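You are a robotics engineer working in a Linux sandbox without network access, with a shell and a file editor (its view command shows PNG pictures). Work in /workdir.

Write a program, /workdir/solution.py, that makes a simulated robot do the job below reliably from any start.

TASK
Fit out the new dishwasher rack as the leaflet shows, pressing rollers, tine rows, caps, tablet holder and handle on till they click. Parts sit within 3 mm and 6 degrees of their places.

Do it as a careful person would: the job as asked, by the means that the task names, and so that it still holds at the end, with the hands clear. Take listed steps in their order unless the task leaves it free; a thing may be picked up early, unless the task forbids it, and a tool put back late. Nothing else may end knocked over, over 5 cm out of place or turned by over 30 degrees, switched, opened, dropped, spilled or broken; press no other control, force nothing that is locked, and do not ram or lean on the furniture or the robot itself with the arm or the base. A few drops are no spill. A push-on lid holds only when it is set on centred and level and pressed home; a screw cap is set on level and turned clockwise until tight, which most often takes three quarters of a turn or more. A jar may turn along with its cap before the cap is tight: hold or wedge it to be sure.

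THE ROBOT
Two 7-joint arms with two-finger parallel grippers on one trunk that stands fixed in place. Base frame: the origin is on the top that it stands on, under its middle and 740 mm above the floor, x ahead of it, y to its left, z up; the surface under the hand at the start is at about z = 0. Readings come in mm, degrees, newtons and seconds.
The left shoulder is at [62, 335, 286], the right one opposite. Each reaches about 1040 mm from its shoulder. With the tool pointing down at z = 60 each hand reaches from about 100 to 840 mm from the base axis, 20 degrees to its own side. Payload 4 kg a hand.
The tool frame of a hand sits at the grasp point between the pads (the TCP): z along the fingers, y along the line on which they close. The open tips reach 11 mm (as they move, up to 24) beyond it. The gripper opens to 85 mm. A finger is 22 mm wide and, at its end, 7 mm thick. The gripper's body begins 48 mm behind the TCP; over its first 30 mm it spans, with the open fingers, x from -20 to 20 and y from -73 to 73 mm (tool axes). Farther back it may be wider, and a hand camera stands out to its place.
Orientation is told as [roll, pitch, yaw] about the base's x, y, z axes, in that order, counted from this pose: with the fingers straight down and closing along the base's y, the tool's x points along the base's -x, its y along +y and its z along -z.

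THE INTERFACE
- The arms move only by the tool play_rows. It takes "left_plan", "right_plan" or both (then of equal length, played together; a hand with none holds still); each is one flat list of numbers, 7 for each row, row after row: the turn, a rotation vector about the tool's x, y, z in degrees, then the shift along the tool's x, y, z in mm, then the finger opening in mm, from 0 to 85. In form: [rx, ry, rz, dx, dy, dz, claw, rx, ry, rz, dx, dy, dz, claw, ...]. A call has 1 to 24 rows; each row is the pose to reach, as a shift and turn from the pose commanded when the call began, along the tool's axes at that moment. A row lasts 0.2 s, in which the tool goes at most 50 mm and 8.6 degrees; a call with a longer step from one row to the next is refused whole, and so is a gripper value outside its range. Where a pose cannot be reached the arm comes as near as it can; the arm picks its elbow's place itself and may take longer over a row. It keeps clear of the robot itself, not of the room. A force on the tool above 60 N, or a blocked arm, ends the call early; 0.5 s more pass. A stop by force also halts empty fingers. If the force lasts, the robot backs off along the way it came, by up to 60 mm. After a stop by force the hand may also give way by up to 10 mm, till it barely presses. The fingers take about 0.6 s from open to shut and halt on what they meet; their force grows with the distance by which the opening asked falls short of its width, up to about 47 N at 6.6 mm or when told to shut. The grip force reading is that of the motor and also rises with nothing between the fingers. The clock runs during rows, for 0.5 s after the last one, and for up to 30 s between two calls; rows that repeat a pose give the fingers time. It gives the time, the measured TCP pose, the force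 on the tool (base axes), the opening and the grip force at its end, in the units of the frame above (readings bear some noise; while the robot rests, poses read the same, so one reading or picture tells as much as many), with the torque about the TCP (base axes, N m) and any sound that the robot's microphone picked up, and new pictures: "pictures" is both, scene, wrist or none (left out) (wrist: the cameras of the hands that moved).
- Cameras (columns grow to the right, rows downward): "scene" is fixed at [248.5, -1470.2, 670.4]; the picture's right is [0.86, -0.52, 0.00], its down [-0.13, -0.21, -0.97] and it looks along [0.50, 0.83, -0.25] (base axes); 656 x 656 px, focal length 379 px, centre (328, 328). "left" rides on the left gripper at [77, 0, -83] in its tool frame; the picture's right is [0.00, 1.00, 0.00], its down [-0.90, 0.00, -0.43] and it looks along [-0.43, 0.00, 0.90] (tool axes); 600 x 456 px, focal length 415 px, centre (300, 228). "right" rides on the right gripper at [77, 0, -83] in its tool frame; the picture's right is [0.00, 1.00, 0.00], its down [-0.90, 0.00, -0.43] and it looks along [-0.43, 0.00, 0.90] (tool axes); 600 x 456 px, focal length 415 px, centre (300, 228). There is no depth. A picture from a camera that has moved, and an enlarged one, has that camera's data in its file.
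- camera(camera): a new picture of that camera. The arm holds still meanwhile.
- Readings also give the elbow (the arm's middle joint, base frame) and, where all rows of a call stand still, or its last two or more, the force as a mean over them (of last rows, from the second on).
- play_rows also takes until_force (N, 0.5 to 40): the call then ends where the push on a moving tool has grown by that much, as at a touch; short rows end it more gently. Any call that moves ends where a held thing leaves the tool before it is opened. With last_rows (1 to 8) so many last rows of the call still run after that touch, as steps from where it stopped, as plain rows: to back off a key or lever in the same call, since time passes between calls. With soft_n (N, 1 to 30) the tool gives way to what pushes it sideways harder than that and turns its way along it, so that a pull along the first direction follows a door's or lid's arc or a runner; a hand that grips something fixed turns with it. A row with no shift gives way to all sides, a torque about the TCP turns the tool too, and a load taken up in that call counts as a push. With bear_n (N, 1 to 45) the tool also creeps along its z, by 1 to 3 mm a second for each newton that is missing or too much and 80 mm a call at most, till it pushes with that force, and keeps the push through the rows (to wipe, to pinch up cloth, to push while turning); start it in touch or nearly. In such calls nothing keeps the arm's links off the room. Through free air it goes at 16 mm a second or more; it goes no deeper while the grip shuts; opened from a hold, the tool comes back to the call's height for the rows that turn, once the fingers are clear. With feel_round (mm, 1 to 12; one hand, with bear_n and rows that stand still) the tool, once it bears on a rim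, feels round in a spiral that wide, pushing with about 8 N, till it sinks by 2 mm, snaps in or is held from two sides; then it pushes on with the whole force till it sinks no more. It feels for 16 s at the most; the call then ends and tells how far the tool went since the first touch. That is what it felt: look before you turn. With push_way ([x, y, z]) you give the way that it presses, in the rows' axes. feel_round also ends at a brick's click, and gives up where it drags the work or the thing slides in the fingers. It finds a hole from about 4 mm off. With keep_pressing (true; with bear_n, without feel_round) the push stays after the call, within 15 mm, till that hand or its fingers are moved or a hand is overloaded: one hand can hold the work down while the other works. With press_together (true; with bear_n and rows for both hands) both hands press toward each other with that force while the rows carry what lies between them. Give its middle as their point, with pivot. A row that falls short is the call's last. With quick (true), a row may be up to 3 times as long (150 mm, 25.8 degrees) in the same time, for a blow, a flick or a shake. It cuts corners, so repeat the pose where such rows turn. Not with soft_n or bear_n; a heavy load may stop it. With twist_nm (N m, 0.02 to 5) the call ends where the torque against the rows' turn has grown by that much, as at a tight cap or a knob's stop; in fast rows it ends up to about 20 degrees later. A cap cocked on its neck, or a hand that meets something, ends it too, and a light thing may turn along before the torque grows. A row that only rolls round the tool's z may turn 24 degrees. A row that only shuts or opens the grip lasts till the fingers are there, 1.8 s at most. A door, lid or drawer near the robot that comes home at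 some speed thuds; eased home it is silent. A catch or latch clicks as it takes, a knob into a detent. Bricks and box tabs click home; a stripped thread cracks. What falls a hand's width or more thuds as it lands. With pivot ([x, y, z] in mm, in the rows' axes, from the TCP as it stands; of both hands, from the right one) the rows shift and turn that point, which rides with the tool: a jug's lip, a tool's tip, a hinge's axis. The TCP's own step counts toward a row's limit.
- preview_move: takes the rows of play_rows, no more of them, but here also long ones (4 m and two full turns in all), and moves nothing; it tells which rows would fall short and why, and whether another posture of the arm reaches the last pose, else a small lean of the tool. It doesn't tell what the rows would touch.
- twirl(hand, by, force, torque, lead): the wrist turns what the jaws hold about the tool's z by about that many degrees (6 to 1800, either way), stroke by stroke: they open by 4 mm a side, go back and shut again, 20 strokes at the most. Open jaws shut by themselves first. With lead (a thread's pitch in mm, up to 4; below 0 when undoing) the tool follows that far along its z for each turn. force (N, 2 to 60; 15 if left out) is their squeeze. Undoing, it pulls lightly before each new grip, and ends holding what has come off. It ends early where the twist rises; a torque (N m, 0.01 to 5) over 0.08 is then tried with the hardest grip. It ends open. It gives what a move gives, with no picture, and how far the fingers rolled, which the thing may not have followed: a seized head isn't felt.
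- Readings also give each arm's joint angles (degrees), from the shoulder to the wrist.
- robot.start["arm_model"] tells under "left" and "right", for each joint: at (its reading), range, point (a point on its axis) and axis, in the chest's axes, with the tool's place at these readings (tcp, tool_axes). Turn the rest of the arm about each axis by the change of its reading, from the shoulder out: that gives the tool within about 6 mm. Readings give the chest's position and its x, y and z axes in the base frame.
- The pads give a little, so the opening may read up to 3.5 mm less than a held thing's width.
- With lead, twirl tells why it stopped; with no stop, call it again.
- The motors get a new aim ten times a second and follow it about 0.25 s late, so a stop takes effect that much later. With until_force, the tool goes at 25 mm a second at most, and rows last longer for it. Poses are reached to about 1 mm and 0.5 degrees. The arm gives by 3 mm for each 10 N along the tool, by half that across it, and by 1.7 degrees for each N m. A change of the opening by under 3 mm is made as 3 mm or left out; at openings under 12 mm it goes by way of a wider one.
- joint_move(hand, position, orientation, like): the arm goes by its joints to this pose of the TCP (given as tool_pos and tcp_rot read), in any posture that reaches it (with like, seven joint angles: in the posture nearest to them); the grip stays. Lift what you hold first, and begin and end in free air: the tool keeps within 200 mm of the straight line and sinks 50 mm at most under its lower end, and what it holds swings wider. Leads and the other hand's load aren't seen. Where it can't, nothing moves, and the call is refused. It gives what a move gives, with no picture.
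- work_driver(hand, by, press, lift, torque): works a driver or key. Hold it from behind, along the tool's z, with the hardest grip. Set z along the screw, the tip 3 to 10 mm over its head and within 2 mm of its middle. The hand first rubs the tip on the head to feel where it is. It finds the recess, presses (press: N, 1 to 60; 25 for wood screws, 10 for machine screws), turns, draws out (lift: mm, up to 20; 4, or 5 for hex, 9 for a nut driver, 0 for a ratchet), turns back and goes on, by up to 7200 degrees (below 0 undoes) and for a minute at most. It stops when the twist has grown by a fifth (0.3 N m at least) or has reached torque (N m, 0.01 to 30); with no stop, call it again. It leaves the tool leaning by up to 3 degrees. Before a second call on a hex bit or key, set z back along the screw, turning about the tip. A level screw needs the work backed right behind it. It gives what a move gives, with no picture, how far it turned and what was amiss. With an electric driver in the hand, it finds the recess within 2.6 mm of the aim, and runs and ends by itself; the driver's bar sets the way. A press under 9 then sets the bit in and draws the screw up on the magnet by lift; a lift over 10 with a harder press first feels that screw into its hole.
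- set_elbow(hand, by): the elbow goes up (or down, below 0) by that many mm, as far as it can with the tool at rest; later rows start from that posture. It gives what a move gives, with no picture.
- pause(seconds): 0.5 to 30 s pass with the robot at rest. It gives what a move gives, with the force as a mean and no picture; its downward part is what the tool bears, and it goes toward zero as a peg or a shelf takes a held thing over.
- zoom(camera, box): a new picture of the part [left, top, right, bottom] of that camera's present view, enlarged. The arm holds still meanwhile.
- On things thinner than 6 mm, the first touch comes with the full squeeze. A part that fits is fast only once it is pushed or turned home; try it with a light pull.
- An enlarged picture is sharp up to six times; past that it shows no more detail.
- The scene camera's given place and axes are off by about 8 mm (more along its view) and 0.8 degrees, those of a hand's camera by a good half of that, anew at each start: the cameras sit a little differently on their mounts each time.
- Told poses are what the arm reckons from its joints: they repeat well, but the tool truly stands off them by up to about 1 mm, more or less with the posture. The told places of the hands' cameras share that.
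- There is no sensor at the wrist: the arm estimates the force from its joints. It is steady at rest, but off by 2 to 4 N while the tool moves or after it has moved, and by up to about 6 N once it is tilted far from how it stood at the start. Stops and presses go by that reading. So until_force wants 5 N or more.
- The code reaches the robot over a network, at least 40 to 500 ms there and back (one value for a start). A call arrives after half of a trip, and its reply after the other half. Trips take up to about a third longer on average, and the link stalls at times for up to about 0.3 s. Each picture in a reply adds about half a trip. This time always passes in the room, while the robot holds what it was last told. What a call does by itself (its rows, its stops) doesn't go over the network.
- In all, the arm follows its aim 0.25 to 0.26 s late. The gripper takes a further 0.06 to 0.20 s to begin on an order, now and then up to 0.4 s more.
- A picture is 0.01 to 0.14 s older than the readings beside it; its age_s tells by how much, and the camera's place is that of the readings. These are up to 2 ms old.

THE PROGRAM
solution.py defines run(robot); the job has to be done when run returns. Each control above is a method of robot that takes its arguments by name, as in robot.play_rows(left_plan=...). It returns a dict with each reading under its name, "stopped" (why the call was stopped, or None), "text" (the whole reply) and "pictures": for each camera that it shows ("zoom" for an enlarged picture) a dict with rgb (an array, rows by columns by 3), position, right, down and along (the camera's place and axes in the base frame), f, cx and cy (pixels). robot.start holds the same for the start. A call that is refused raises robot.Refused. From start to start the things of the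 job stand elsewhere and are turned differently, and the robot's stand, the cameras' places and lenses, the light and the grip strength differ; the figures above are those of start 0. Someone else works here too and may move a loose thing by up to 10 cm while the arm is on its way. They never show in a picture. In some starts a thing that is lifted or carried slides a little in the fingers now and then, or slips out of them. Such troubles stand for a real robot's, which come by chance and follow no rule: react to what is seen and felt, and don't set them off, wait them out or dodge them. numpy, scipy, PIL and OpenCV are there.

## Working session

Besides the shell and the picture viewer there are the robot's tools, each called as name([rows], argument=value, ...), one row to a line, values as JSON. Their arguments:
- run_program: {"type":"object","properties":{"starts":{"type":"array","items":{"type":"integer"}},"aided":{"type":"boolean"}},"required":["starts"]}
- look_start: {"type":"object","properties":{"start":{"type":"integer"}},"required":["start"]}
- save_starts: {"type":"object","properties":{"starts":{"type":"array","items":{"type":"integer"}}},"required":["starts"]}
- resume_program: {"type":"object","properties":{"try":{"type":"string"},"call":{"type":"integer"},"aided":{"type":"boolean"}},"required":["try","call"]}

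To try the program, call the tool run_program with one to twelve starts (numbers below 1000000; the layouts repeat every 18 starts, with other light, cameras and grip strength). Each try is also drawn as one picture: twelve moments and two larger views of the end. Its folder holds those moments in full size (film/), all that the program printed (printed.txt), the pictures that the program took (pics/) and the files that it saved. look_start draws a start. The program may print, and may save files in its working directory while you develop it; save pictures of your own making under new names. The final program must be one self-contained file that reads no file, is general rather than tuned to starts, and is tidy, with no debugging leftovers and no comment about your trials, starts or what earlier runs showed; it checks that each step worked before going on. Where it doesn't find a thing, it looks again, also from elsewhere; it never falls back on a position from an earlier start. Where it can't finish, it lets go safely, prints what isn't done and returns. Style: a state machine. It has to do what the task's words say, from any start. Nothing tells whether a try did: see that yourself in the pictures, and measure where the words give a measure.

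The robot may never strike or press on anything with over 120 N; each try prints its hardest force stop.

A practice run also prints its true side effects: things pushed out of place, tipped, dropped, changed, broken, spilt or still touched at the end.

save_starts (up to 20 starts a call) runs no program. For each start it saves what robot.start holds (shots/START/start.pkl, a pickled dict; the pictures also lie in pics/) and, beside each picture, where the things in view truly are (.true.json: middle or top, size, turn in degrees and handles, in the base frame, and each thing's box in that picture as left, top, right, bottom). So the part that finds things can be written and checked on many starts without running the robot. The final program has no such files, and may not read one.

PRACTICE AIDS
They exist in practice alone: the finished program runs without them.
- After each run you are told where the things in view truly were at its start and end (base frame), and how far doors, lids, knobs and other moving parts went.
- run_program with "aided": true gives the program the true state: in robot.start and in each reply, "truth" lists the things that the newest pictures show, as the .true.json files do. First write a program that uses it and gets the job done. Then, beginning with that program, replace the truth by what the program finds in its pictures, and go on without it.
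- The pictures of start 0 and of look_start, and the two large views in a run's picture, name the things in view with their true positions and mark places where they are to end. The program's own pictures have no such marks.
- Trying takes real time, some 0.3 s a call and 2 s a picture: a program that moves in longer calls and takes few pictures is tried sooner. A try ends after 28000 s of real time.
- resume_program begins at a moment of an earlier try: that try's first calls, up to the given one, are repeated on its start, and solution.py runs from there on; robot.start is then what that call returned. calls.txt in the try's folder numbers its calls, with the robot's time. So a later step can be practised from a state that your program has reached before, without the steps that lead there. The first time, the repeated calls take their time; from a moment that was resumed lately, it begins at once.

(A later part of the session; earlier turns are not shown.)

View /tmp/s.png

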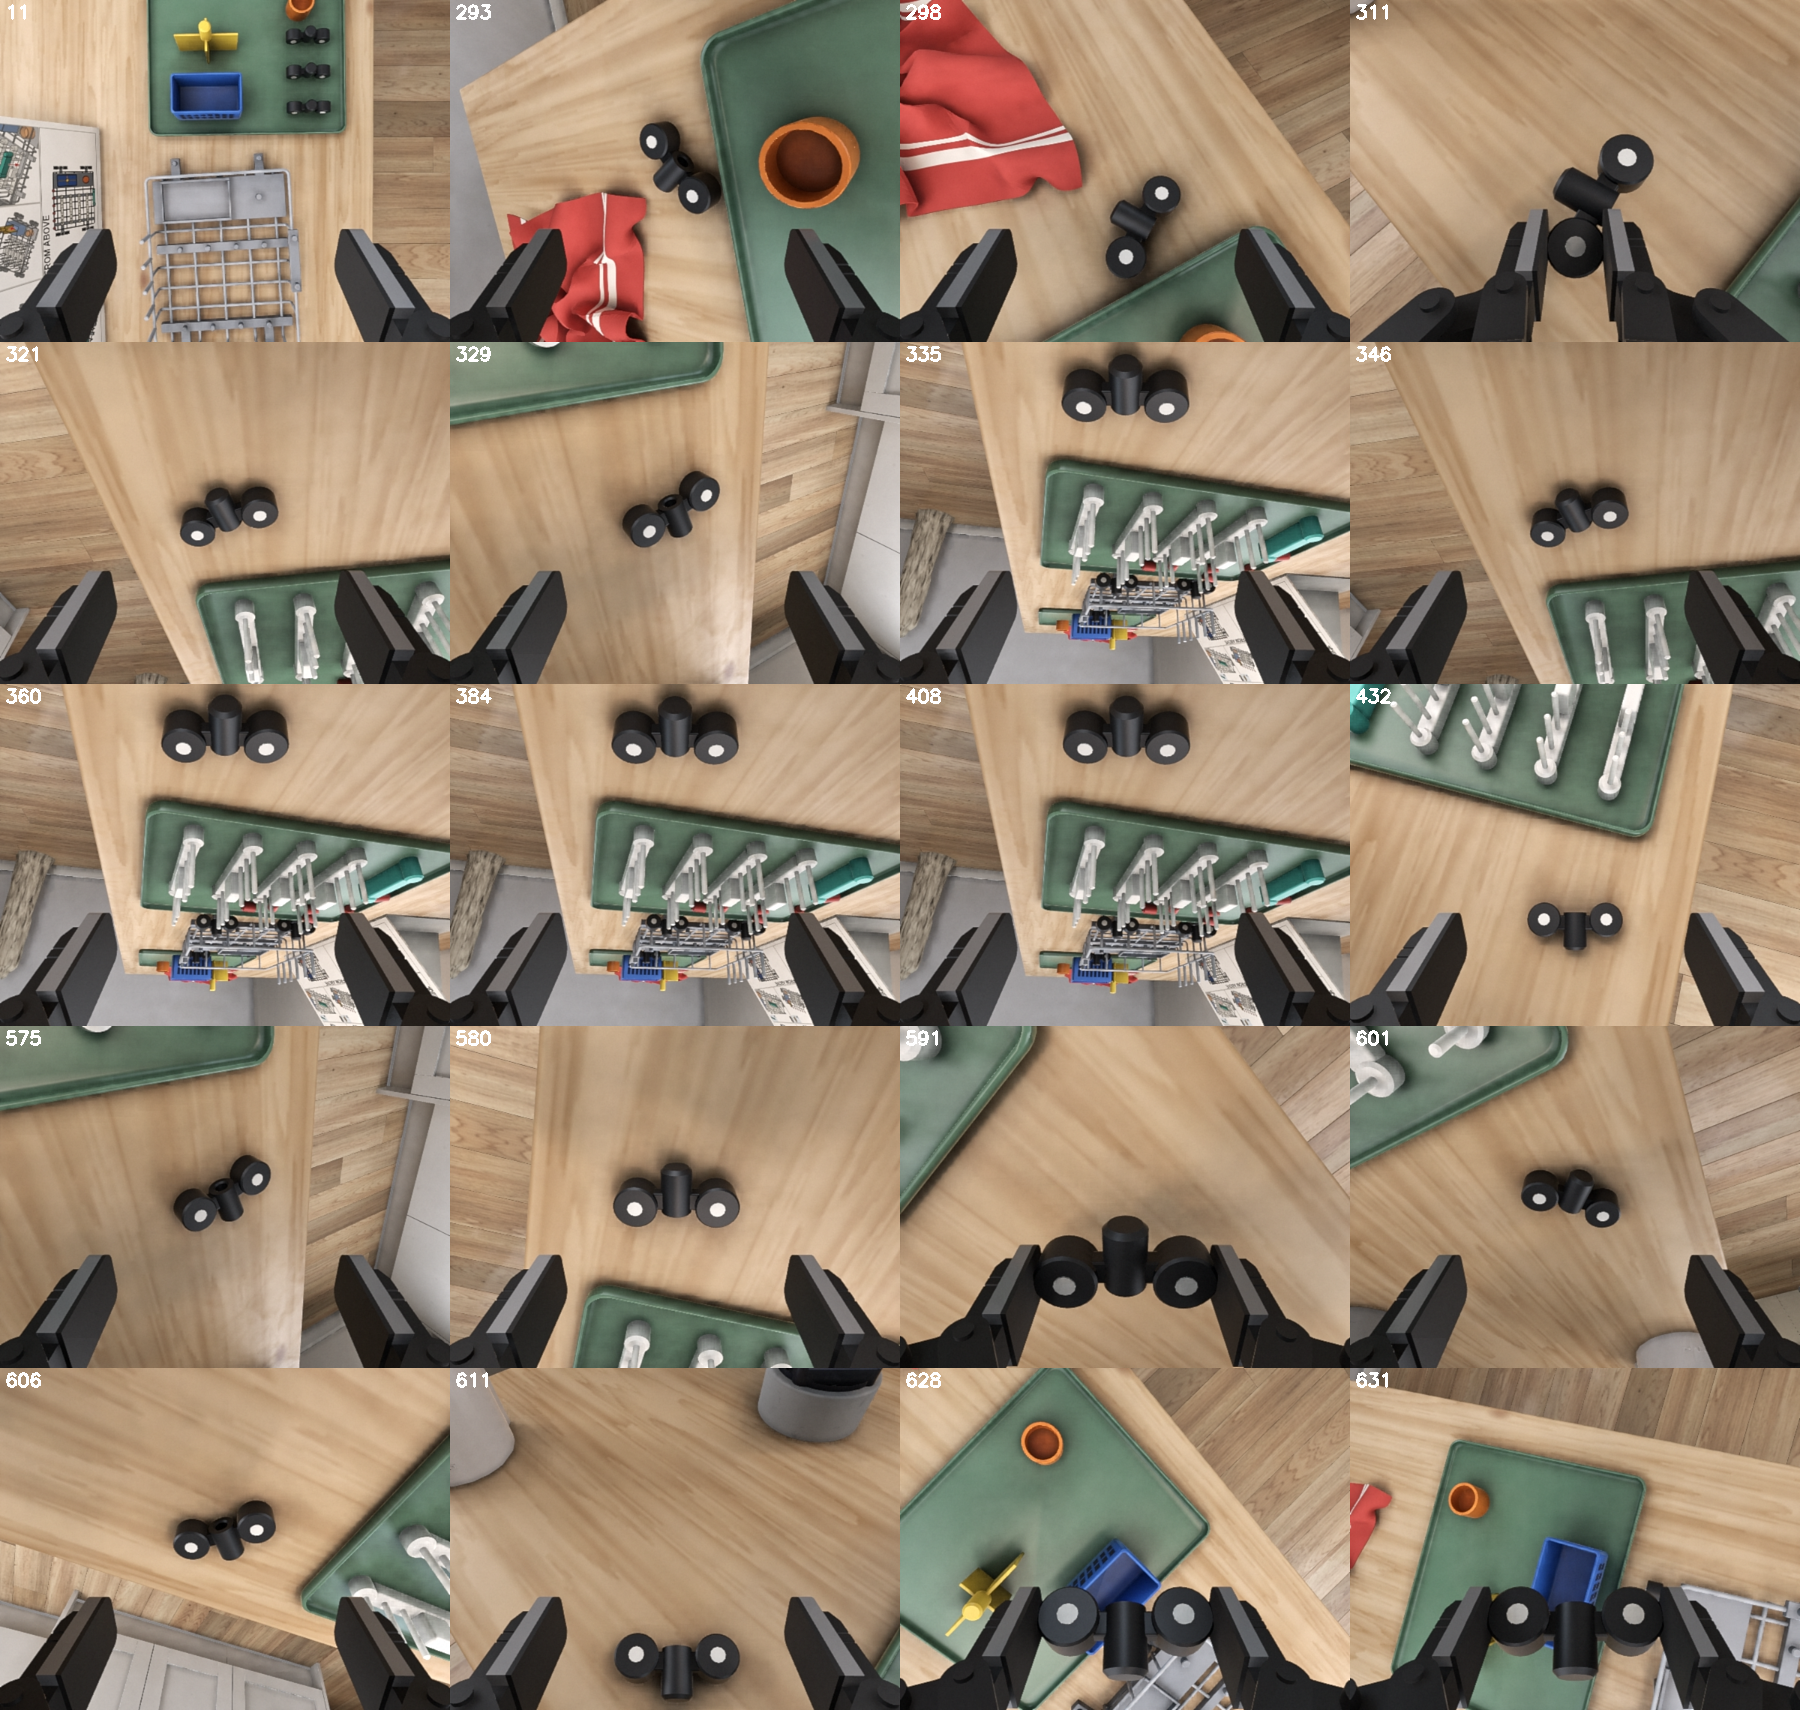

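```bash
cd /workdir && cat src/40_scene.py src/70_hand.py
```

```text
# ---------------------------------------------------------------- keeping track of the parts

LOOSE = np.array([6, 6, 3, 8, 8, 10])
AT_REST = np.array([3, 3, 0.2, 0.1, 0.1, 5])
NUDGED = np.array([3, 3, 0.5, 0.15, 0.15, 1.5])
PLAY = np.array([1, 1, 0.1, 0.05, 0.05, 0.7])
MOVED = 115.0


class Scene:
    """What is known of the bench: the large things, the loose parts and the parts that are fitted."""

    def __init__(self, rack, trays, leaflet):
        self.rack, self.trays = rack, trays
        self.tall = [Body("robot", ROBOT_FEET, np.eye(4)), leaflet]
        self.loose, self.fitted, self.ruled_out = [], [], []

    def bodies(self, without=()):
        return [b for b in (self.rack, *self.trays, *self.tall, *self.loose, *self.fitted) if b not in without]

    def in_rack(self, spot, margins=(0, 0)):
        return bool((np.abs(apply(inverse(self.rack.pose), spot)[:2]) < np.add((126, 100), margins)).all())

    def is_in_the_way(self, part):
        """Whether a loose part lies on the rack or so near it that it may block a seat."""
        return self.in_rack(part.middle(), (60, 20))

    def floor(self, spot):
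        """The height of the surface on which something at this spot would rest."""
        if self.in_rack(spot):
            return 9.0
        inside = [(np.abs(apply(inverse(tray.pose), spot)[:2]) < TRAY_SIZE / 2).all() for tray in self.trays]
        return TRAY_FLOOR if any(inside) else 0.0

    def near(self, spot, reach):
        """The bodies that may hide something at this spot."""
        return [b for b in self.bodies(self.trays) if norm(b.middle() - spot) < b.shape.reach + reach + 80]

    def showing(self, part, views):
        """Those of the views that show most of a part."""
        return [view for view in views if view.shows(part, self.near(part.middle(), 0)) > 0.7]

    def refit(self, part, views, reaches, without=None):
        others = [other for other in self.near(part.middle(), part.shape.reach) if other is not without]
        views = [view for view in views if view.inside(view.project(part.middle())[0], -60)]
        part.support = part.creases = part.seen = 0
        if views:
            fit(views, [part], others, reaches)

    def evidence(self, kind, view):
        """How well each pixel suits a kind's colour. The rack would pass for white, so on it only what is paler counts."""
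        suits = view.suits(kind.shape.colour)
        bare = view.covered([self.rack]) & ~view.covered(self.fitted + view.foreground) & (view.suits("grey") > 0.5)
        if kind is ROW and bare.any():
            paleness = np.log(view.rgb + 8) @ np.array([4, 0, -3], np.float32)
            paler = suits * ramp(paleness - np.median(paleness[bare]), 0.15, 0.4)
            return np.where(view.covered([self.rack], 3), cv2.morphologyEx(paler, cv2.MORPH_OPEN, disc(2)), suits)
        return suits

    def guesses(self, kind, view, evidence, box):
        """The resting poses whose silhouettes match the evidence within a box of the picture best."""
        shape, centre = kind.shape, box[:2] + (box[2:] - 1) / 2
        spot = view.on_level(centre, shape.middle[2] * 0.7)
        cell = max(shape.reach / 45, 0.6) * view.f / view.project(spot)[1]
        half = int(1.15 * shape.reach / max(shape.reach / 45, 0.6)) + 9
        size = np.ceil(box[2:] / cell / 2).astype(int) + half
        warp = np.column_stack([np.eye(2) / cell, size - centre / cell])
        patch = cv2.warpAffine(cv2.GaussianBlur(evidence, (0, 0), 0.4 * cell), warp, tuple(2 * size + 1))
        peaks = []
        for rest in kind.rests:
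            for yaw in kind.yaws(rest, 7.5 if shape.reach > 40 else 12):
                where = kind.resting(rest, yaw, spot * [1, 1, 0])
                middle = apply(where, shape.middle)
                hulls = view.project(apply(where, shape.corners))[0] - view.project(middle)[0]
                stencil = silhouette(hulls / cell + half, (2 * half + 1,) * 2)
                _, best, _, at = cv2.minMaxLoc(match_outline(patch, stencil, 3.0))
                pixel = centre + (np.array(at) + half - size) * cell
                floor = self.floor(view.on_level(pixel, middle[2]))
                peaks.append((best, shifted(where, view.on_level(pixel, middle[2] + floor) - middle)))
        peaks.sort(key=lambda peak: -peak[0])
        chosen = []
        for score, where in peaks:
            alike = any(kind.same_turn(where, other) < 20 and apart(where, other)[0] < shape.reach / 2 for other in chosen)
            if len(chosen) < 4 and not alike and score > max(0.25, 0.75 * peaks[0][0]):
                chosen.append(where)
        return chosen

    def guesses_round(self, part, views):
        """Resting poses for whatever of a part's colour the views show about its place."""
        poses = []
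        for view in views:
            alike = [other for other in self.loose + self.fitted if other.kind is part.kind]
            evidence = np.where(view.covered(alike + view.foreground, 2), np.float32(0.25), self.evidence(part.kind, view))
            pixel, depth = view.project(part.middle())
            half = max(8, 0.45 * part.shape.reach) * view.f / depth
            poses += self.guesses(part.kind, view, evidence, np.r_[pixel - half, 2 * half, 2 * half])[:2]
        return poses

    def discover(self, kind, views, is_thorough=False):
        """Adds the parts of a kind that the views plainly show and that are not known yet; gives back doubtful finds.

        A thorough search allows for a part that leans on something, even on the leaflet's foot, amid its own shadow.
        """
        doubtful, (robot, leaflet) = [], self.tall
        if is_thorough:
            leaflet = Body("leaflet", LEAFLET, leaflet.pose @ pose(turn(X, -LEAFLET_LEAN) @ (0, 0, 50)))
        for view in views:
            suits = self.evidence(kind, view)
            if is_thorough and kind is ROLLER:
                suits *= ramp(view.rgb.mean(2), 95, 55)
            rows, columns = np.mgrid[:view.size[1], :view.size[0]]
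            spots = view.on_level(np.dstack([columns, rows]), 10.0)
            pixel_area = (view.project(spots)[1] / view.f) ** 2
            known = [b for b in self.loose + self.fitted if b.kind is kind] + [robot, leaflet] + view.foreground
            blind = view.covered(known, 1.5 + view.f / 300) | ~on_bench(spots)
            tried = np.zeros_like(blind)
            for _ in range(14):
                solid = ((suits > 0.5) & ~blind & ~tried).astype(np.uint8)
                count, labels, boxes, _ = cv2.connectedComponentsWithStats(cv2.morphologyEx(solid, cv2.MORPH_CLOSE, np.ones((3, 3))))
                areas = np.bincount(labels.ravel(), pixel_area.ravel(), count) / kind.area
                areas[0] = 0
                areas[areas > 12] = 0
                if areas.max() < 0.3:
                    break
                blob = int(areas.argmax())
                evidence = np.where(blind, np.float32(0.25), suits)
                poses = self.guesses(kind, view, evidence, boxes[blob, :4])
                poses += [kind.rolled(where, angle) for where in poses[:2] for angle in (-40, 40) if is_thorough]
                best = self.identify(kind, poses, views)
                if best and best.support > SURE and self.showing(best, views) and not self.overlaps(best):
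                    best.is_sure = True
                    self.loose.append(best)
                    blind |= view.covered([best], 1.5 + view.f / 300)
                else:
                    doubtful += [best] if best and best.support > FAINT else []
                    tried |= labels == blob
        return doubtful

    def identify(self, kind, poses, views, hint=np.zeros(3)):
        """The part, fitted from one of these poses or turned end for end, that suits the views best.

        The hint is the direction in which its top is thought to point.
        """
        def tried(where):
            part = Body(kind, kind.shape, where, LOOSE)
            self.refit(part, views, (5, 2.5, 1.2))
            likely = 0.1 * hint @ part.pose[:3, 2] if hint.any() else -kind.topples * (part.pose[2, 2] < -0.7)
            afloat = 0 if self.is_in_the_way(part) else abs(part.skin()[:, 2].min() - self.floor(part.middle()))
            return merit(part, views, self.near(part.middle(), 0)) + likely - 0.12 * ramp(afloat, 4.5, 8.5), part

        options = [tried(where) for where in poses]
        for _ in range(2):
            options += [tried(kind.end_for_end(part.pose)) for _, part in options[len(options) - len(poses):]]
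        return max(options, key=lambda option: option[0], default=(0, None))[1]

    def level(self, part, views):
        """Refines a part's pose, and takes it to be at rest on the floor if the views bear that out."""
        part.expect(part.pose, LOOSE)
        self.refit(part, views, (1.2, 0.6))
        level = part.kind.nearest_rest(part.pose)[1]
        sink = apply(level, part.shape.skin)[:, 2].min() - self.floor(part.middle())
        if part.kind.same_turn(level, part.pose) < 10 and abs(sink) < 2.5:
            rested = Body(part.kind, part.shape, shifted(level, -sink * Z), AT_REST)
            self.refit(rested, views, (1.2, 0.6), part)
            if rested.support > part.support - (0.1 if sink < 0 else 0.04):
                part.pose, part.support = rested.pose, rested.support

    def overlaps(self, part):
        others = [other for other in self.near(part.middle(), 0) if other is not part and other.kind is not part.kind.host]
        return any((other.distance(part.skin()) < -1.5).mean() > 0.1 for other in others)

    def missing(self, kind):
        return len(kind.seats) - sum(part.kind is kind for part in self.loose + self.fitted)

    def update(self, views, spared=None):
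        """Refits the things that the views show, forgets parts that are gone, and looks for any that may have moved."""
        showing, unseen = [view for view in views if view.shows(self.rack, self.tall) > 0.35], []
        if showing:
            self.follow_rack(showing)
        for part in [part for part in self.loose if part is not spared]:
            showing = self.showing(part, views)
            if showing:
                part.expect(part.pose, LOOSE)
                self.refit(part, showing, (3, 1.2))
                if part.support < (GONE if part.is_sure else FAINT) or self.overlaps(part):
                    self.loose.remove(part)
                part.is_sure = part.support > (FAINT if part.is_sure else SURE)
            else:
                unseen.append(part)
        doubtful = [part for part in self.loose if not part.is_sure]
        self.loose = [part for part in self.loose if part.is_sure]
        for kind in LEAFLET_ORDER:
            known, elsewhere = len(self.loose), [part for part in unseen if part.kind is kind]
            doubtful += self.discover(kind, views) if self.missing(kind) > 0 or elsewhere else []
            doubtful += self.discover(kind, views, True) if self.missing(kind) > 0 and not spared else []
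            for new in sorted(self.loose[known:], key=lambda part: part.support):
                if self.missing(kind) < 0:
                    moved = [part for part in self.loose if part in elsewhere and norm(part.middle() - new.middle()) < MOVED]
                    self.loose.remove(min(moved, key=lambda part: norm(part.middle() - new.middle()), default=new))
        for part in sorted(doubtful, key=lambda part: -part.support):
            is_new = all(other.kind is not part.kind or norm(other.middle() - part.middle()) > 20 for other in self.ruled_out)
            if is_new and self.missing(part.kind) > 0 and not self.overlaps(part):
                self.loose.append(part)

    def follow_rack(self, views, reaches=(4, 1.5, 0.6), others=()):
        """Refits the rack, with the fitted parts on it. Its grid repeats, so after a jump its place is in doubt."""
        def tried(where, spread, reaches):
            rack = Body("rack", RACK, standing(where), spread)
            fit(views, [rack], [*self.tall, *self.loose, *self.fitted, *others], reaches)
            return rack

        best = tried(self.rack.pose, NUDGED, reaches)
        if best.support < SURE and best.seen > PLENTY:
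            steps = itertools.product((-18, 0, 18), (-18, 0, 18), [0], [0], [0], np.radians([-5, 0, 5]))
            farther = max((tried(nudged(self.rack.pose, np.array(step)), STANDING, (10, 4)) for step in steps),
                          key=lambda rack: rack.support * min(rack.seen, PLENTY))
            farther = tried(farther.pose, NUDGED, (4, 1.5, 0.6))
            best = farther if farther.support > max(best.support + 0.1, LIKELY) and farther.seen > PLENTY else best
        if best.support < FAINT and best.seen > PLENTY or apart(best.pose, self.rack.pose)[0] > 6:
            self.rack.is_sure = False
        if best.support > FAINT:
            self.move_rack(best.pose)

    def find_rack_again(self, views):
        """Finds the rack anywhere in the views, turned about as it was."""
        yaw = heading(self.rack.pose[:3, 0] @ BENCH_AXES)
        rack = find_rack(views, self.tall, yaw + np.arange(-40, 41, 4))
        if rack.support > GONE:
            self.move_rack(standing(rack.pose))
        self.rack.is_sure = True
        self.follow_rack(views)

    def follow_part(self, part, views):
        """Refits a part that sits on the rack with some play."""
        part.expect(part.pose, PLAY)
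        self.refit(part, views, (2, 0.6))
        if part.support > FAINT:
            part.seat = inverse(self.rack.pose) @ part.pose
        self.move_rack(self.rack.pose)

    def move_rack(self, where):
        self.rack.pose = where
        for part in self.fitted:
            part.pose = where @ part.seat


# ---------------------------------------------------------------- moving about and looking

CLEARANCE, HEADROOM = 20.0, 102.0
LONGEST_LEG = np.array([45, 45, 45, 45, 50, 45, 100])
GRIPPED = np.array([0.8, 0.4, 0.8, 0.7, 2, 1.5])
SLID = np.array([4, 0.5, 4, 3, 12, 6])


class Stuck(Exception):
    """The job cannot go on."""


class Slipped(Exception):
    """The part has left the fingers."""


class Blocked(Exception):
    """The hand or the arm has met something on its way."""


class Hand(Arm):
    """The left arm with its camera. It keeps clear of what the scene knows, and may hold a part."""

    def __init__(self, robot):
        self.scene, self.held, self.aims = None, None, []
        super().__init__(robot, "left")
        self.camera = Camera(inverse(self.tool) @ picture_pose(robot.start["pictures"]["left"]))

    def read(self, reply):
        super().read(reply)
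        if self.held and self.width < self.gap + 1.0:
            raise Slipped

    def picture(self):
        return View(self.robot.camera(camera="left")["pictures"]["left"], self.camera, self.width, self.held)

    def has_slid(self, view, hold):
        """Measures how the part sits in the fingers, and tells whether that has changed.

        Gloss and shade can hide some of a part, and much of a cap, so its colour where none should be counts most.
        """
        held, before, others = self.held, self.held.anchor, self.scene.near(self.tool[:3, 3], 0)
        if view.shows(held, others) < 0.4 * view.shows(held, ()):
            held.support = FAINT
            return False

        def tried(where, spread, reaches):
            held.expect(where, spread)
            fit([view], [held], others, reaches)
            return merit(held, [view], others), copy.copy(held)

        steady, starts = tried(before, GRIPPED, (1.5, 0.6))[1], [before]
        if steady.support < FAINT:
            pivot, down = apply(before, hold.middle), -self.tool[2, :3] * [1, 0, 1]
            starts += [pose(pivot + sunk * down, turn(Y, angle)) @ pose(-pivot) @ before
                       for sunk in (-7, 0, 7, 14) for angle in range(-96, 97, 16)]
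        moved = max((tried(where, SLID, (6, 3, 1.2, 0.6)) for where in starts), key=lambda found: found[0])[1]
        own, foreign = view.spill(moved, steady)
        gain = 1.0 if foreign > 1.5 * own + 15 else 0.1 if own > 10 else 1.0 if held.kind is CAP else 0.18
        slid = moved.support > max(steady.support + gain, FAINT) and moved.support * moved.seen > 0.9 * steady.support * steady.seen
        best = moved if slid else steady
        held.support, held.pose, held.anchor = best.support, best.pose, best.pose if slid else before
        return slid

    def lack(self, tools, least=0.0):
        """How much higher the hand and its load have to be, at each pose, to clear what is known and a least height."""
        points = [PALM_POINTS[::2], finger_corners(round(self.width))]
        if self.held:
            points.append(apply(self.held.pose, self.held.shape.corners[:, ::2]).reshape(-1, 3))
        points = placed(tools, np.vstack(points).astype(np.float32))
        room = bench_terrain(self.scene.bodies(), CLEARANCE).above(points) if self.scene else points[..., 2] - LEAFLET_SIZE[1]
        return np.maximum(np.maximum(CLEARANCE - room, least - points[..., 2]).max(1), 0)

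    def above(self, tool, least=0.0):
        """The pose straight above a pose, by at least so much, at which the hand is clear of things."""
        return within_reach(shifted(tool, max(least, self.lack(tool[None])[0]) * Z))

    def travel(self, target):
        """Goes by its joints to above a pose, higher than any part can stand, and gently down from there."""
        end = postures(target[None])[0][0]
        legs = 1 + int((np.abs(end - self.joints) / LONGEST_LEG).max())
        joints = np.linspace(self.joints, end, 12 * legs + 1)
        tools = np.array([self.tool, *map(tool_at, joints[1:-1]), target])
        lack, ticks = self.lack(tools, HEADROOM), np.arange(len(tools))
        lifts = lack + maximum_filter1d(lack - np.interp(ticks, ticks[::12], lack[::12]), 25)
        way = [within_reach(shifted(tool, lift * Z)) for tool, lift in zip(tools[::12], lifts[::12])]
        if lifts[0] > 3 and not self.move(way[0]) and self.stopped:
            raise Blocked
        stops = self.vault(end, 2 * legs) if self.joints[5] * end[5] < 0 else zip(way[1:-1], joints[12::12])
        if not all(self.swing(tool, like) for tool, like in [*stops, (way[-1], end)]):
            raise Blocked
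        if apart(self.tool, target)[0] > 3 and not self.creep(target):
            raise Blocked

    def vault(self, end, legs):
        """The stops on a way on which the wrist bends over to its other side; the arm leans back to keep the hand clear."""
        joints = np.linspace(self.joints, end, 4 * legs + 1)[:, None] - np.arange(0, 48, 3)[:, None] * np.eye(7)[1]
        tools = np.apply_along_axis(tool_at, 2, joints)
        lack = self.lack(tools.reshape(-1, 4, 4), HEADROOM).reshape(tools.shape[:2])
        leans = maximum_filter1d(lack.argmin(1), 9)
        return [(tools[k, leans[k]], joints[k, leans[k]]) for k in range(4, 4 * legs, 4)]

    def creep(self, *targets, step=5.0, force=TOUCH):
        """Moves slowly, and stops at a touch; tells whether it got through untouched."""
        return self.move(*targets, step=step, until_force=force)

    def look(self, spot, toward, distance, down=None, part=None):
        """A picture of a spot from about this direction and distance; down is where its lower edge should lie.

        A viewpoint that was not reached stays among the aims, and is avoided from then on.
        """
        ways = [unit(toward)] + [turn(Z, a) @ turn(Y, tilt) @ -Z for tilt in range(10, 60, 12) for a in range(0, 360, 30)]
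        eyes, costs = [], []
        for way in ways:
            cost = angle_between(way, toward)
            if part:
                things = [(b.shape, b.pose) for b in self.scene.near(spot, 0) if b is not part]
                cost += 100 * hidden_from(spot - distance * way, part.skin()[::7], things).mean()
            for roll in range(0, 360, 15):
                axes = frame_along(way) @ turn(Z, roll)
                for farther in (0, 40, 90):
                    eyes.append(pose(spot - (distance + farther) * way, axes))
                    costs.append(cost + 0.25 * farther + (0 if down is None else 0.4 * angle_between(axes[:, 1], down)))
        tools = np.array(eyes) @ inverse(self.camera.mount)
        joints, ease = postures(tools, self.scene.tall if self.scene else ())
        costs = np.array(costs) + 0.06 * np.abs(joints - self.joints).max(1) + 0.5 * np.maximum(15 - ease, 0) + 1000 * (ease < 3)
        costs += 2 * np.maximum(140 - np.linalg.norm((tools[:, :3, 3] - SHOULDER)[:, :2], axis=1), 0)
        costs += sum(60 * (np.abs(tools - aim)[:, :3] < [0.4, 0.4, 0.4, 60]).all((1, 2)) for aim in self.aims)
        order = np.argsort(costs)[:800]
        lack = self.lack(tools[order])
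        best = (costs[order] + 5 * lack + 0.12 * self.lack(tools[order], HEADROOM)).argmin()
        self.aims.append(tools[order[best]])
        self.travel(shifted(self.aims[-1], lack[best] * Z))
        self.aims.pop()
        return self.picture()
```

```bash
cd /workdir && cat src/50_arm.py src/60_planning.py
```

```text
# ---------------------------------------------------------------- the arm

SHOULDER = np.array([60.0, 330.0, 285.7])
UPPER_ARM, FOREARM, HAND, REACH = 420.8, 314.4, 309.5, 726.0
LINK_RADIUS, BULGE = 49.0, 28.0
POINTING_DOWN = np.diag([-1.0, 1.0, -1.0])
FLANGE = np.diag([-1.0, -1.0, 1.0])
CLICK, TOUCH = "snap", 7.0


def tool_at(joints):
    """The left tool's pose at these joint angles."""
    upper = turn(Z, -joints[0]) @ turn(Y, joints[1])
    fore = upper @ turn(Z, joints[2]) @ turn(Y, joints[3])
    hand = fore @ turn(Z, joints[4]) @ turn(Y, joints[5]) @ turn(Z, joints[6])
    return pose(SHOULDER + UPPER_ARM * upper[:, 2] + FOREARM * fore[:, 2] + HAND * hand[:, 2], hand @ FLANGE)


def wrist_at(tools):
    """Where the wrist is at the tool's poses, from the shoulder."""
    return tools[..., :3, 3] - HAND * tools[..., :3, 2] - SHOULDER


def within_reach(tool):
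    """The pose, drawn level toward the shoulder as far as the arm needs that."""
    wrist = wrist_at(tool)
    most = math.sqrt(max(REACH ** 2 - wrist[2] ** 2, 0))
    return shifted(tool, wrist * [1, 1, 0] * min(most / max(norm(wrist[:2]), 1) - 1, 0))


def postures(tools, bodies=()):
    """For each of the tool's poses: the joint angles with the elbow up, and the arm's ease.

    That is how far the joints are from any limit, and the links from the wall and from a leaflet among the bodies.
    """
    wrist = wrist_at(tools)
    span, azimuth = np.linalg.norm(wrist, axis=1), np.arctan2(wrist[:, 1], wrist[:, 0])
    elbow = np.arccos(np.clip((span ** 2 - UPPER_ARM ** 2 - FOREARM ** 2) / (2 * UPPER_ARM * FOREARM), -1, 1))
    lean = (np.arctan2(np.hypot(wrist[:, 0], wrist[:, 1]), wrist[:, 2])
            - np.arctan2(FOREARM * np.sin(elbow), UPPER_ARM + FOREARM * np.cos(elbow)))
    fore = Rotation.from_euler("ZY", np.column_stack([azimuth, lean + elbow])).as_matrix()
    hand = fore.transpose(0, 2, 1) @ tools[:, :3, :3] @ FLANGE
    sign = np.where(hand[:, 0, 2] < -0.1 * np.abs(hand[:, 1, 2]), -1, 1)
    joints = np.degrees(np.column_stack([
        -azimuth, lean, 0 * lean, elbow, np.arctan2(sign * hand[:, 1, 2], sign * hand[:, 0, 2]),
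        sign * np.arccos(np.clip(hand[:, 2, 2], -1, 1)), np.arctan2(sign * hand[:, 2, 1], -sign * hand[:, 2, 0])]))
    ease = [REACH + 3 - span, (span - 262) / 2, 111 - np.abs(joints[:, 5]), 162 - np.abs(joints[:, 6]), 100 - np.abs(joints[:, 0])]
    middle = wrist - FOREARM * fore[:, :, 2]
    axis = [share * middle for share in np.geomspace(0.15, 1, 10)]
    axis += [point + BULGE * fore[:, :, 1] for point in axis]
    axis += [middle + share * (wrist - middle) + side * BULGE * fore[:, :, 1] for share in np.linspace(0, 1, 6) for side in (-1, 1)]
    ease += [BACK_WALL - LINK_RADIUS - (SHOULDER + point) @ ACROSS for point in axis[-12:]]
    for leaflet in (body for body in bodies if body.shape is LEAFLET):
        ease += [leaflet.distance(SHOULDER + point) - LINK_RADIUS for point in axis]
    return joints, np.min(ease, axis=0)


def steps_between(start, end, step):
    distance, angle = apart(end, start)
    n = max(1, math.ceil(max(distance / step, angle / min(8.0, step / 3))))
    return [nudged(start, difference(end, start) * (k + 1) / n) for k in range(n)]


class Arm:
    """An arm's readings and moves. Each move is reckoned from where the tool is measured to be."""

    def __init__(self, robot, side):
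        self.robot, self.side, self.gap, self.heard = robot, side, OPEN, ""
        self.read(robot.start)
        self.idle = self.force

    def read(self, reply):
        angles = Rotation.from_euler("xyz", reply[self.side + "_tcp_rot"], degrees=True)
        self.tool = pose(reply[self.side + "_tool_pos"], angles.as_matrix() @ POINTING_DOWN)
        self.force = np.array(reply[self.side + "_wrist_force"], float)
        self.joints = np.array(reply[self.side + "_joint angles"], float)
        self.width, self.squeeze = reply[self.side + "_finger_gap"], reply[self.side + "_grip_force"]
        self.stopped = reply.get("stopped")
        self.heard += str(reply.get("heard") or "")

    def play(self, poses, **options):
        back, rows = inverse(self.tool), []
        for step in (back @ p for p in poses):
            rows += [*np.degrees(turn_vector(step[:3, :3])), *step[:3, 3], self.gap]
        self.read(self.robot.play_rows(**{self.side + "_plan": [float(v) for v in rows]}, **options))

    def move(self, *targets, step=45.0, **options):
        """Goes through the targets in straight lines, and tells whether it came to the last."""
        while True:
            rows = [(k, p) for k, target in enumerate(targets)
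                    for p in steps_between(targets[k - 1] if k else self.tool, target, step)]
            rows.append(rows[-1])
            self.play([p for _, p in rows[:24]], **options)
            distance, angle = apart(self.tool, rows[:24][-1][1])
            if self.stopped or distance > 8 or angle > 3:
                return False
            if len(rows) <= 25:
                return True
            targets = targets[rows[24][0]:]

    def swing(self, target, joints):
        """Goes to a pose by a joint move, in the posture nearest to these angles, and tells whether it came there."""
        angles = Rotation.from_matrix(target[:3, :3] @ POINTING_DOWN).as_euler("xyz", degrees=True)
        try:
            self.read(self.robot.joint_move(
                hand=self.side, position=target[:3, 3].tolist(), orientation=angles.tolist(), like=joints.tolist()))
        except self.robot.Refused:
            return self.move(target)
        return not self.stopped

    def settle(self, target):
        """Takes out what a move has left of the way to the target; so short a move tends to overshoot."""
        for _ in range(2):
            if max(apart(self.tool, target)) > 0.4:
                self.move(nudged(self.tool, 0.55 * difference(target, self.tool)), step=10.0)

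    def shift(self, by, **options):
        return self.move(shifted(self.tool, by), **options)

    def grip(self, gap):
        self.gap = float(np.clip(gap, 0, OPEN))
        self.play([self.tool])

    def feel(self):
        """Bears down lightly and feels round till what the hand holds sinks in."""
        self.play([self.tool] * 2, bear_n=12.0, feel_round=4.0, push_way=(-self.tool[2, :3]).tolist())

    def touch(self, depth, step=1.5):
        """Goes straight down by this much at most, till the hand or its load touches."""
        self.idle = self.force
        self.shift(-depth * Z, step=step, until_force=TOUCH)

    def press(self, most, lowest):
        """After a touch, presses harder step by step and yields sideways, till a click or a limit; then lets up."""
        give = 0.15 * (Z + self.tool[2, 2] * self.tool[:3, 2])
        for _ in range(14):
            load = self.force - self.idle
            if CLICK not in self.heard and load[2] < most and self.tool[2, 3] > lowest:
                self.shift(0.1 * load * [1, 1, 0] - np.clip(most + 1 - load[2], 3, 9) * give)
        for _ in range(2):
            load = self.force - self.idle
            if load[2] > 6:
                self.shift(0.1 * load * [1, 1, 0] + 1.2 * (load[2] - 2) * give)


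# ---------------------------------------------------------------- planning a part's way

MOST_TILT, MOST_SLANT, ROOMY = 70.0, 40.0, 6.0
ENTRY, HOVER = 25.0, 60.0
DETOUR, DEAD_END, WORST = 5.0, 15.0, 60.0


class Terrain:
    """The heights of the things round a spot, each widened by a margin.

    What lies under a thing counts as taken, so a pose that has room can be reached from straight above.
    """

    def __init__(self, bodies, centre, radius, cell, margin=0.0):
        self.corner, self.cell = np.array([centre[0] - radius, centre[1] - radius, 0], np.float32), cell
        heights = np.zeros((round(2 * radius / cell),) * 2, np.float32)
        hulls = np.vstack([apply(body.pose, body.shape.blocks) for body in bodies])
        for hull in hulls[np.argsort(hulls[..., 2].max(1))]:
            corners = np.round((hull - self.corner)[:, 1::-1] / cell * 16).astype(np.int32)
            cv2.fillConvexPoly(heights, cv2.convexHull(corners), float(hull[:, 2].max()), cv2.LINE_8, 4)
        self.heights = cv2.dilate(heights, disc(margin / cell))

    def look_up(self, grid, points):
        index = ((points - self.corner) / self.cell + 0.5).astype(np.int32)
        return grid[tuple(np.clip(index[..., k], 0, n - 1) for k, n in enumerate(grid.shape))]

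    def above(self, points):
        return points[..., 2] - self.look_up(self.heights, points)

    def beside(self, level):
        """For each cell, the distance to the nearest thing that rises above a level and above the trays' floors."""
        free = (self.heights <= max(level, TRAY_FLOOR + 1)).astype(np.uint8)
        return cv2.distanceTransform(free, cv2.DIST_L2, cv2.DIST_MASK_PRECISE) * self.cell

    def distances(self):
        squares, layers = [], []
        for level in np.arange(0, min(self.heights.max(), 150) + ROOMY + 2, self.cell):
            squares = [np.minimum(self.beside(level), ROOMY) ** 2, *squares[:int(ROOMY / self.cell)]]
            layers.append(np.sqrt(np.min([s + (k * self.cell) ** 2 for k, s in enumerate(squares)], 0)).astype(np.float16))
        return np.stack(layers, -1)

    def room(self, points):
        return self.look_up(self.distances, points)


def bench_terrain(bodies, margin):
    return Terrain(bodies, BENCH_AXES @ (650, 0, 0), 750, 4.0, margin)


def way_out(tool):
    """The direction in which the open fingers leave a part: upward, along the pads."""
    return unit(Z - tool[2, 1] * tool[:3, 1])


class Site:
    """The surroundings of a spot, and the room that the hand has there."""

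    def __init__(self, bodies, spot):
        self.bodies, self.fine, self.coarse = bodies, Terrain(bodies, spot, 140, 1.0), bench_terrain(bodies, 10)

    def tip_height(self, tools, gap):
        return self.fine.above(placed(tools, finger_corners(gap, 4))).min(1)

    def finger_room(self, tools, gap, count=None):
        points, slack = finger_points(gap)
        return (self.fine.room(placed(tools, points[:count])) - slack[:count]).min(1)

    def tightness(self, tools, shut, gap):
        """The cost of what the arm and the hand lack in room at these poses; infinite where they don't fit."""
        tests = [
            (lambda t: np.minimum(self.tip_height(t, shut), self.tip_height(t, gap)), 1.0, 2.5, 1.0),
            (lambda t: self.finger_room(t, gap, 150), 0.9, 0.9, 0.0),
            (lambda t: np.minimum(postures(t, self.bodies)[1], postures(pose(HOVER * Z) @ t)[1]), 3.0, 20.0, 0.08),
            (lambda t: self.coarse.above(placed(t, PALM_POINTS)).min(1), 4.0, 14.0, 0.12),
            (lambda t: self.finger_room(t, gap), 0.9, 4.5, 0.8)]
        cost, left = np.zeros(len(tools)), np.arange(len(tools))
        for measure, least, ample, weight in tests:
            if len(left):
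                found = np.concatenate([measure(tools[left[k:k + 500]]) for k in range(0, len(left), 500)])
                cost[left] += np.where(found < least, np.inf, weight * np.maximum(ample - found, 0))
                left = left[found >= least]
        return cost

    def opening(self, where, grip, hold, shape):
        """The opening that leaves the fingers most play on their way in and out, or None if none is free."""
        tool = where @ grip
        offsets = [k * way_out(tool) for k in (0, 3, 6, 10, 15, 20, ENTRY)]
        tools = np.array([shifted(tool, by) for by in offsets + [offsets[-1] + k * Z for k in (10, 20, 30)]])
        options = []
        for gap in {min(hold.gap + extra, int(OPEN)) for extra in range(0, 13, 2)}:
            own = shape.room(placed(inverse(where) @ tools, finger_points(gap)[0]), ROOMY).min()
            if self.tip_height(tool[None], gap)[0] > 0.9:
                options.append((min(own + 0.6, self.finger_room(tools, gap).min()), -gap))
        room, gap = max(options, default=(0, 0))
        return -gap if room > 0.45 else None


class Station:
    """The poses at a site in any of which a part may be taken up or set down, and what a grip costs there.

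    On a seat the tool should stand more upright, and fingers without play would pull the part off again as they leave.
    """

    def __init__(self, site, poses, extra=0.0, is_seat=False):
        self.site, self.poses, self.is_seat = site, np.array(poses), is_seat
        self.extra = (np.zeros(len(poses)) + extra).astype(np.float32)

    def leanings(self, grips):
        """For each pose and grip, the cost of the tool's tilt and of the slant of the line on which it closes."""
        up = self.poses[:, 2, :3].astype(np.float32)
        tilt = np.degrees(np.arccos(np.clip(-up @ grips[:, :3, 2].T.astype(np.float32), -1, 1)))
        slant = np.degrees(np.arcsin(np.clip(np.abs(up @ grips[:, :3, 1].T.astype(np.float32)), 0, 1)))
        cost = (1.5 if self.is_seat else 0.8) * (tilt / 45) ** 2 + 0.12 * slant + self.extra[:, None]
        cost += 0.4 * (np.maximum(tilt - 61, 0) + np.maximum(slant - 26, 0))
        return np.where((tilt < MOST_TILT) & (slant < MOST_SLANT), cost, np.inf)

    def costs(self, grips, hold, budget):
        """For each grip of a hold, its least cost here within its budget, and the number of the pose that has it."""
        cost = self.leanings(grips) + (2 * DEAD_END if self.is_seat and not hold.has_play else 0)
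        cost[cost > budget] = np.inf
        i, j = np.nonzero(np.isfinite(cost))
        cost[i, j] += self.site.tightness(self.poses[i] @ grips[j], hold.shut, hold.gap)
        return cost.min(0), cost.argmin(0)


class Plan:
    """How a part gets from where it is to its next place: the grip, and the pose and the opening at both ends."""

    def __init__(self, cost, hold, grip, start, end, gaps):
        self.cost, self.hold, self.grip, self.start, self.end = cost, hold, grip, start, end
        (self.start_gap, self.end_gap), self.is_seating = gaps, False


def best_plan(kind, start, end, worst, shunned=()):
    """The cheapest plan from one station to another, or None; grips near those that are shunned cost more."""
    grips, own, holds = kind.grips
    own = own + sum(3.5 * (np.abs(grips - grip)[:, :3] < [0.25, 0.25, 0.25, 5]).all((1, 2)) for grip in shunned)
    least = np.zeros((2, len(grips)))
    for k in range(0, len(grips), 2000):
        least[:, k:k + 2000] = [station.leanings(grips[k:k + 2000]).min(0) for station in (start, end)]
    bound = own + least.sum(0)
    order, best = np.argsort(bound), None
    for k in range(0, np.isfinite(bound).sum(), 120):
        batch = order[k:k + 120][bound[order[k:k + 120]] < worst - 0.3]
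        options = []
        for number in set(holds[batch]):
            chosen = batch[holds[batch] == number]
            taking, first = start.costs(grips[chosen], kind.holds[number], worst - own[chosen] - least[1, chosen])
            setting, last = end.costs(grips[chosen], kind.holds[number], worst - own[chosen] - taking)
            options += zip(own[chosen] + taking + setting, chosen, first, last)
        for cost, index, first, last in sorted(options)[:8]:
            if cost < worst:
                hold, grip, poses = kind.holds[holds[index]], grips[index], (start.poses[first], end.poses[last])
                gaps = [station.site.opening(where, grip, hold, kind.shape) for station, where in zip((start, end), poses)]
                if all(gaps):
                    best, worst = Plan(cost, hold, grip, *poses, gaps), cost
    return best


def free_spots(scene, part, most):
    """Spots with room round them where a part can be set down, within easy reach and far from each other."""
    terrain = bench_terrain(scene.bodies([part]), 0)
    cells = np.argwhere(np.ones_like(terrain.heights, bool)[::3, ::3]) * 3
    spots = terrain.corner + np.column_stack([cells * terrain.cell, terrain.heights[tuple(cells.T)]])
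    on_map = (spots @ BENCH_AXES)[:, :2]
    edge = np.minimum(on_map - BENCH_LOW, BENCH_HIGH - 210 - on_map).min(1)
    low, high, tall = (terrain.look_up(terrain.beside(level), spots) - part.shape.reach for level in (0, TRAY_RIM + 1, 100))
    span = np.linalg.norm(spots[:, :2] - SHOULDER[:2], axis=1)
    score = (np.minimum(low, 25) + 0.5 * np.minimum(high, 90) + 0.3 * np.minimum(tall, 220) + 0.5 * np.minimum(edge, 130)
             - 0.2 * np.maximum(np.abs(span - 490) - 60, 0) - 0.02 * np.linalg.norm(spots - part.middle(), axis=1)
             + 15 * (spots[:, 2] > 0))
    score[(low < 20 - 0.6 * part.shape.reach) | (edge < part.shape.reach + 40)] = -np.inf
    chosen = []
    while len(chosen) < most and np.isfinite(score.max()):
        chosen.append(spots[score.argmax()])
        score[np.linalg.norm(spots - chosen[-1], axis=1) < 110] = -np.inf
    return chosen


def resting_station(site, kind, rest, spot, yaws, extras=0.0):
    """A station with a part at rest on a spot at any of the yaws, each of which may cost something extra."""
    spins = kind.spins if abs(rest[2, 2]) < 0.9 else [np.eye(4)]
    poses = np.array([kind.resting(rest, yaw, spot) for yaw in yaws])
    extras = np.where(site.fine.room(placed(poses, kind.shape.skin)).min(1) < ROOMY, np.inf, extras)
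    return Station(site, [where @ spin for where in poses for spin in spins], extra=np.repeat(extras, len(spins)))


def plan_rest(kind, start, home, site, spot, number, worst, shunned):
    """A plan to set a part down in one of its rests, turned so that it can be taken on from there."""
    rest, yaws = kind.rests[number], range(0, 360, 30 if number else 15)
    plan = best_plan(kind, start, resting_station(site, kind, rest, spot, yaws), worst, shunned)
    if not plan or number == 0:
        return plan
    nearer = resting_station(site, kind, kind.rests[number - 1], spot, range(0, 360, 30), DETOUR)
    extras = []
    for yaw in yaws:
        stop = resting_station(site, kind, rest, spot, [yaw])
        plans = [(best_plan(kind, stop, home, DEAD_END), 0), (best_plan(kind, stop, nearer, DEAD_END), (number - 1) * DEAD_END)]
        extras.append(min([p.cost + later for p, later in plans if p], default=DEAD_END + 0.02 * norm(spot - SHOULDER)))
    return best_plan(kind, start, resting_station(site, kind, rest, spot, yaws, extras), worst, shunned)


def plan_onward(scene, part, hold, grip, seat=None):
    """A plan for a part that is held already: to its seat if one is given and can be reached, else to a free spot."""
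    kind, bodies = part.kind, scene.bodies()
    stations = [] if seat is None else [Station(Site(bodies, seat[:3, 3]), seat @ kind.spins, is_seat=True)]
    for spot in free_spots(scene, part, 3):
        site = Site(bodies, spot)
        stations += [resting_station(site, kind, rest, spot, range(0, 360, 15), DETOUR * (number + 2))
                     for number, rest in enumerate(kind.rests)]
    options = [(*station.costs(grip[None], hold, np.inf), station) for station in stations]
    (cost,), (index,), station = min(options, key=lambda option: option[0][0], default=([np.inf], [0], None))
    if not np.isfinite(cost):
        return None
    gap = station.site.opening(station.poses[index], grip, hold, kind.shape) or hold.gap
    plan = Plan(cost, hold, grip, None, station.poses[index], (gap, gap))
    plan.is_seating = station.is_seat
    return plan


def plan_move(scene, part, seat, shunned, rests):
    """The next move of a part: to its seat if that is easy, else to a free spot from where it will be easier.

    The more rests it has had on its way, the less is hoped for from one that does not turn it more upright.
    """
    kind, bodies, lying = part.kind, scene.bodies([part]), part.kind.nearest_rest(part.pose)[0]
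    start = Station(Site(bodies, part.middle()), part.pose @ kind.spins)
    home = Station(Site(bodies, seat[:3, 3]), seat @ kind.spins, is_seat=True)
    best = best_plan(kind, start, home, WORST, shunned)
    if best:
        best.is_seating = True
    sites = [(spot, Site(bodies, spot)) for spot in free_spots(scene, part, 3)]
    for number, (spot, site) in itertools.product(range(lying + 1), sites):
        detour = DETOUR * (1 + rests * (number == lying))
        budget = min(best.cost - detour if best else np.inf, WORST - DETOUR)
        plan = budget > 2 and plan_rest(kind, start, home, site, spot, number, budget, shunned)
        if plan:
            best, plan.cost = plan, plan.cost + detour
    return best


def plan_touch(scene, part, spot, gap, most_tilt, joints):
    """The tool's pose at which the fingertips rest on a spot on top of a part, and whether the hand has room there."""
    tools = []
    for yaw, tilt in itertools.product(range(0, 360, 15), range(-most_tilt, most_tilt + 1, 8)):
        axes = turn(Z, yaw) @ turn(Y, tilt) @ POINTING_DOWN
        tools.append(pose(spot - axes @ (-np.sign(tilt) * (PAD_WIDTH / 2 - 2), 0, finger_tip(gap)), axes))
    tools = np.array(tools)
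    cost = Site([*scene.bodies([part]), part], spot).tightness(pose(6 * Z) @ tools, gap, gap)
    best = (np.minimum(cost, 99) + 40 * (1 + tools[:, 2, 2]) + 0.005 * np.abs(postures(tools)[0] - joints).max(1)).argmin()
    return tools[best], np.isfinite(cost[best])


def plan_drag(scene, part):
    """The spot on top of a part by which it can be dragged, and the shift that takes it to where it has more room."""
    skin, middle = part.skin(), part.middle()
    terrain = Terrain(scene.bodies([part]), middle, 140, 1.0)
    free = np.minimum(terrain.beside(skin[:, 2].min() + 2), 30)

    def gain(shift):
        rooms = [terrain.look_up(free, skin + share * shift) for share in (0.25, 0.5, 0.75, 1)]
        return rooms[-1].mean() - 100 * sum((room < 1).mean() for room in rooms) - 0.1 * norm(middle + shift - SHOULDER)

    shifts = [turn(Z, yaw) @ X * length for yaw in range(0, 360, 15) for length in (15, 35)]
    return skin[(skin[:, 2] - 0.7 * np.linalg.norm((skin - middle)[:, :2], axis=1)).argmax()], max(shifts, key=gain)
```

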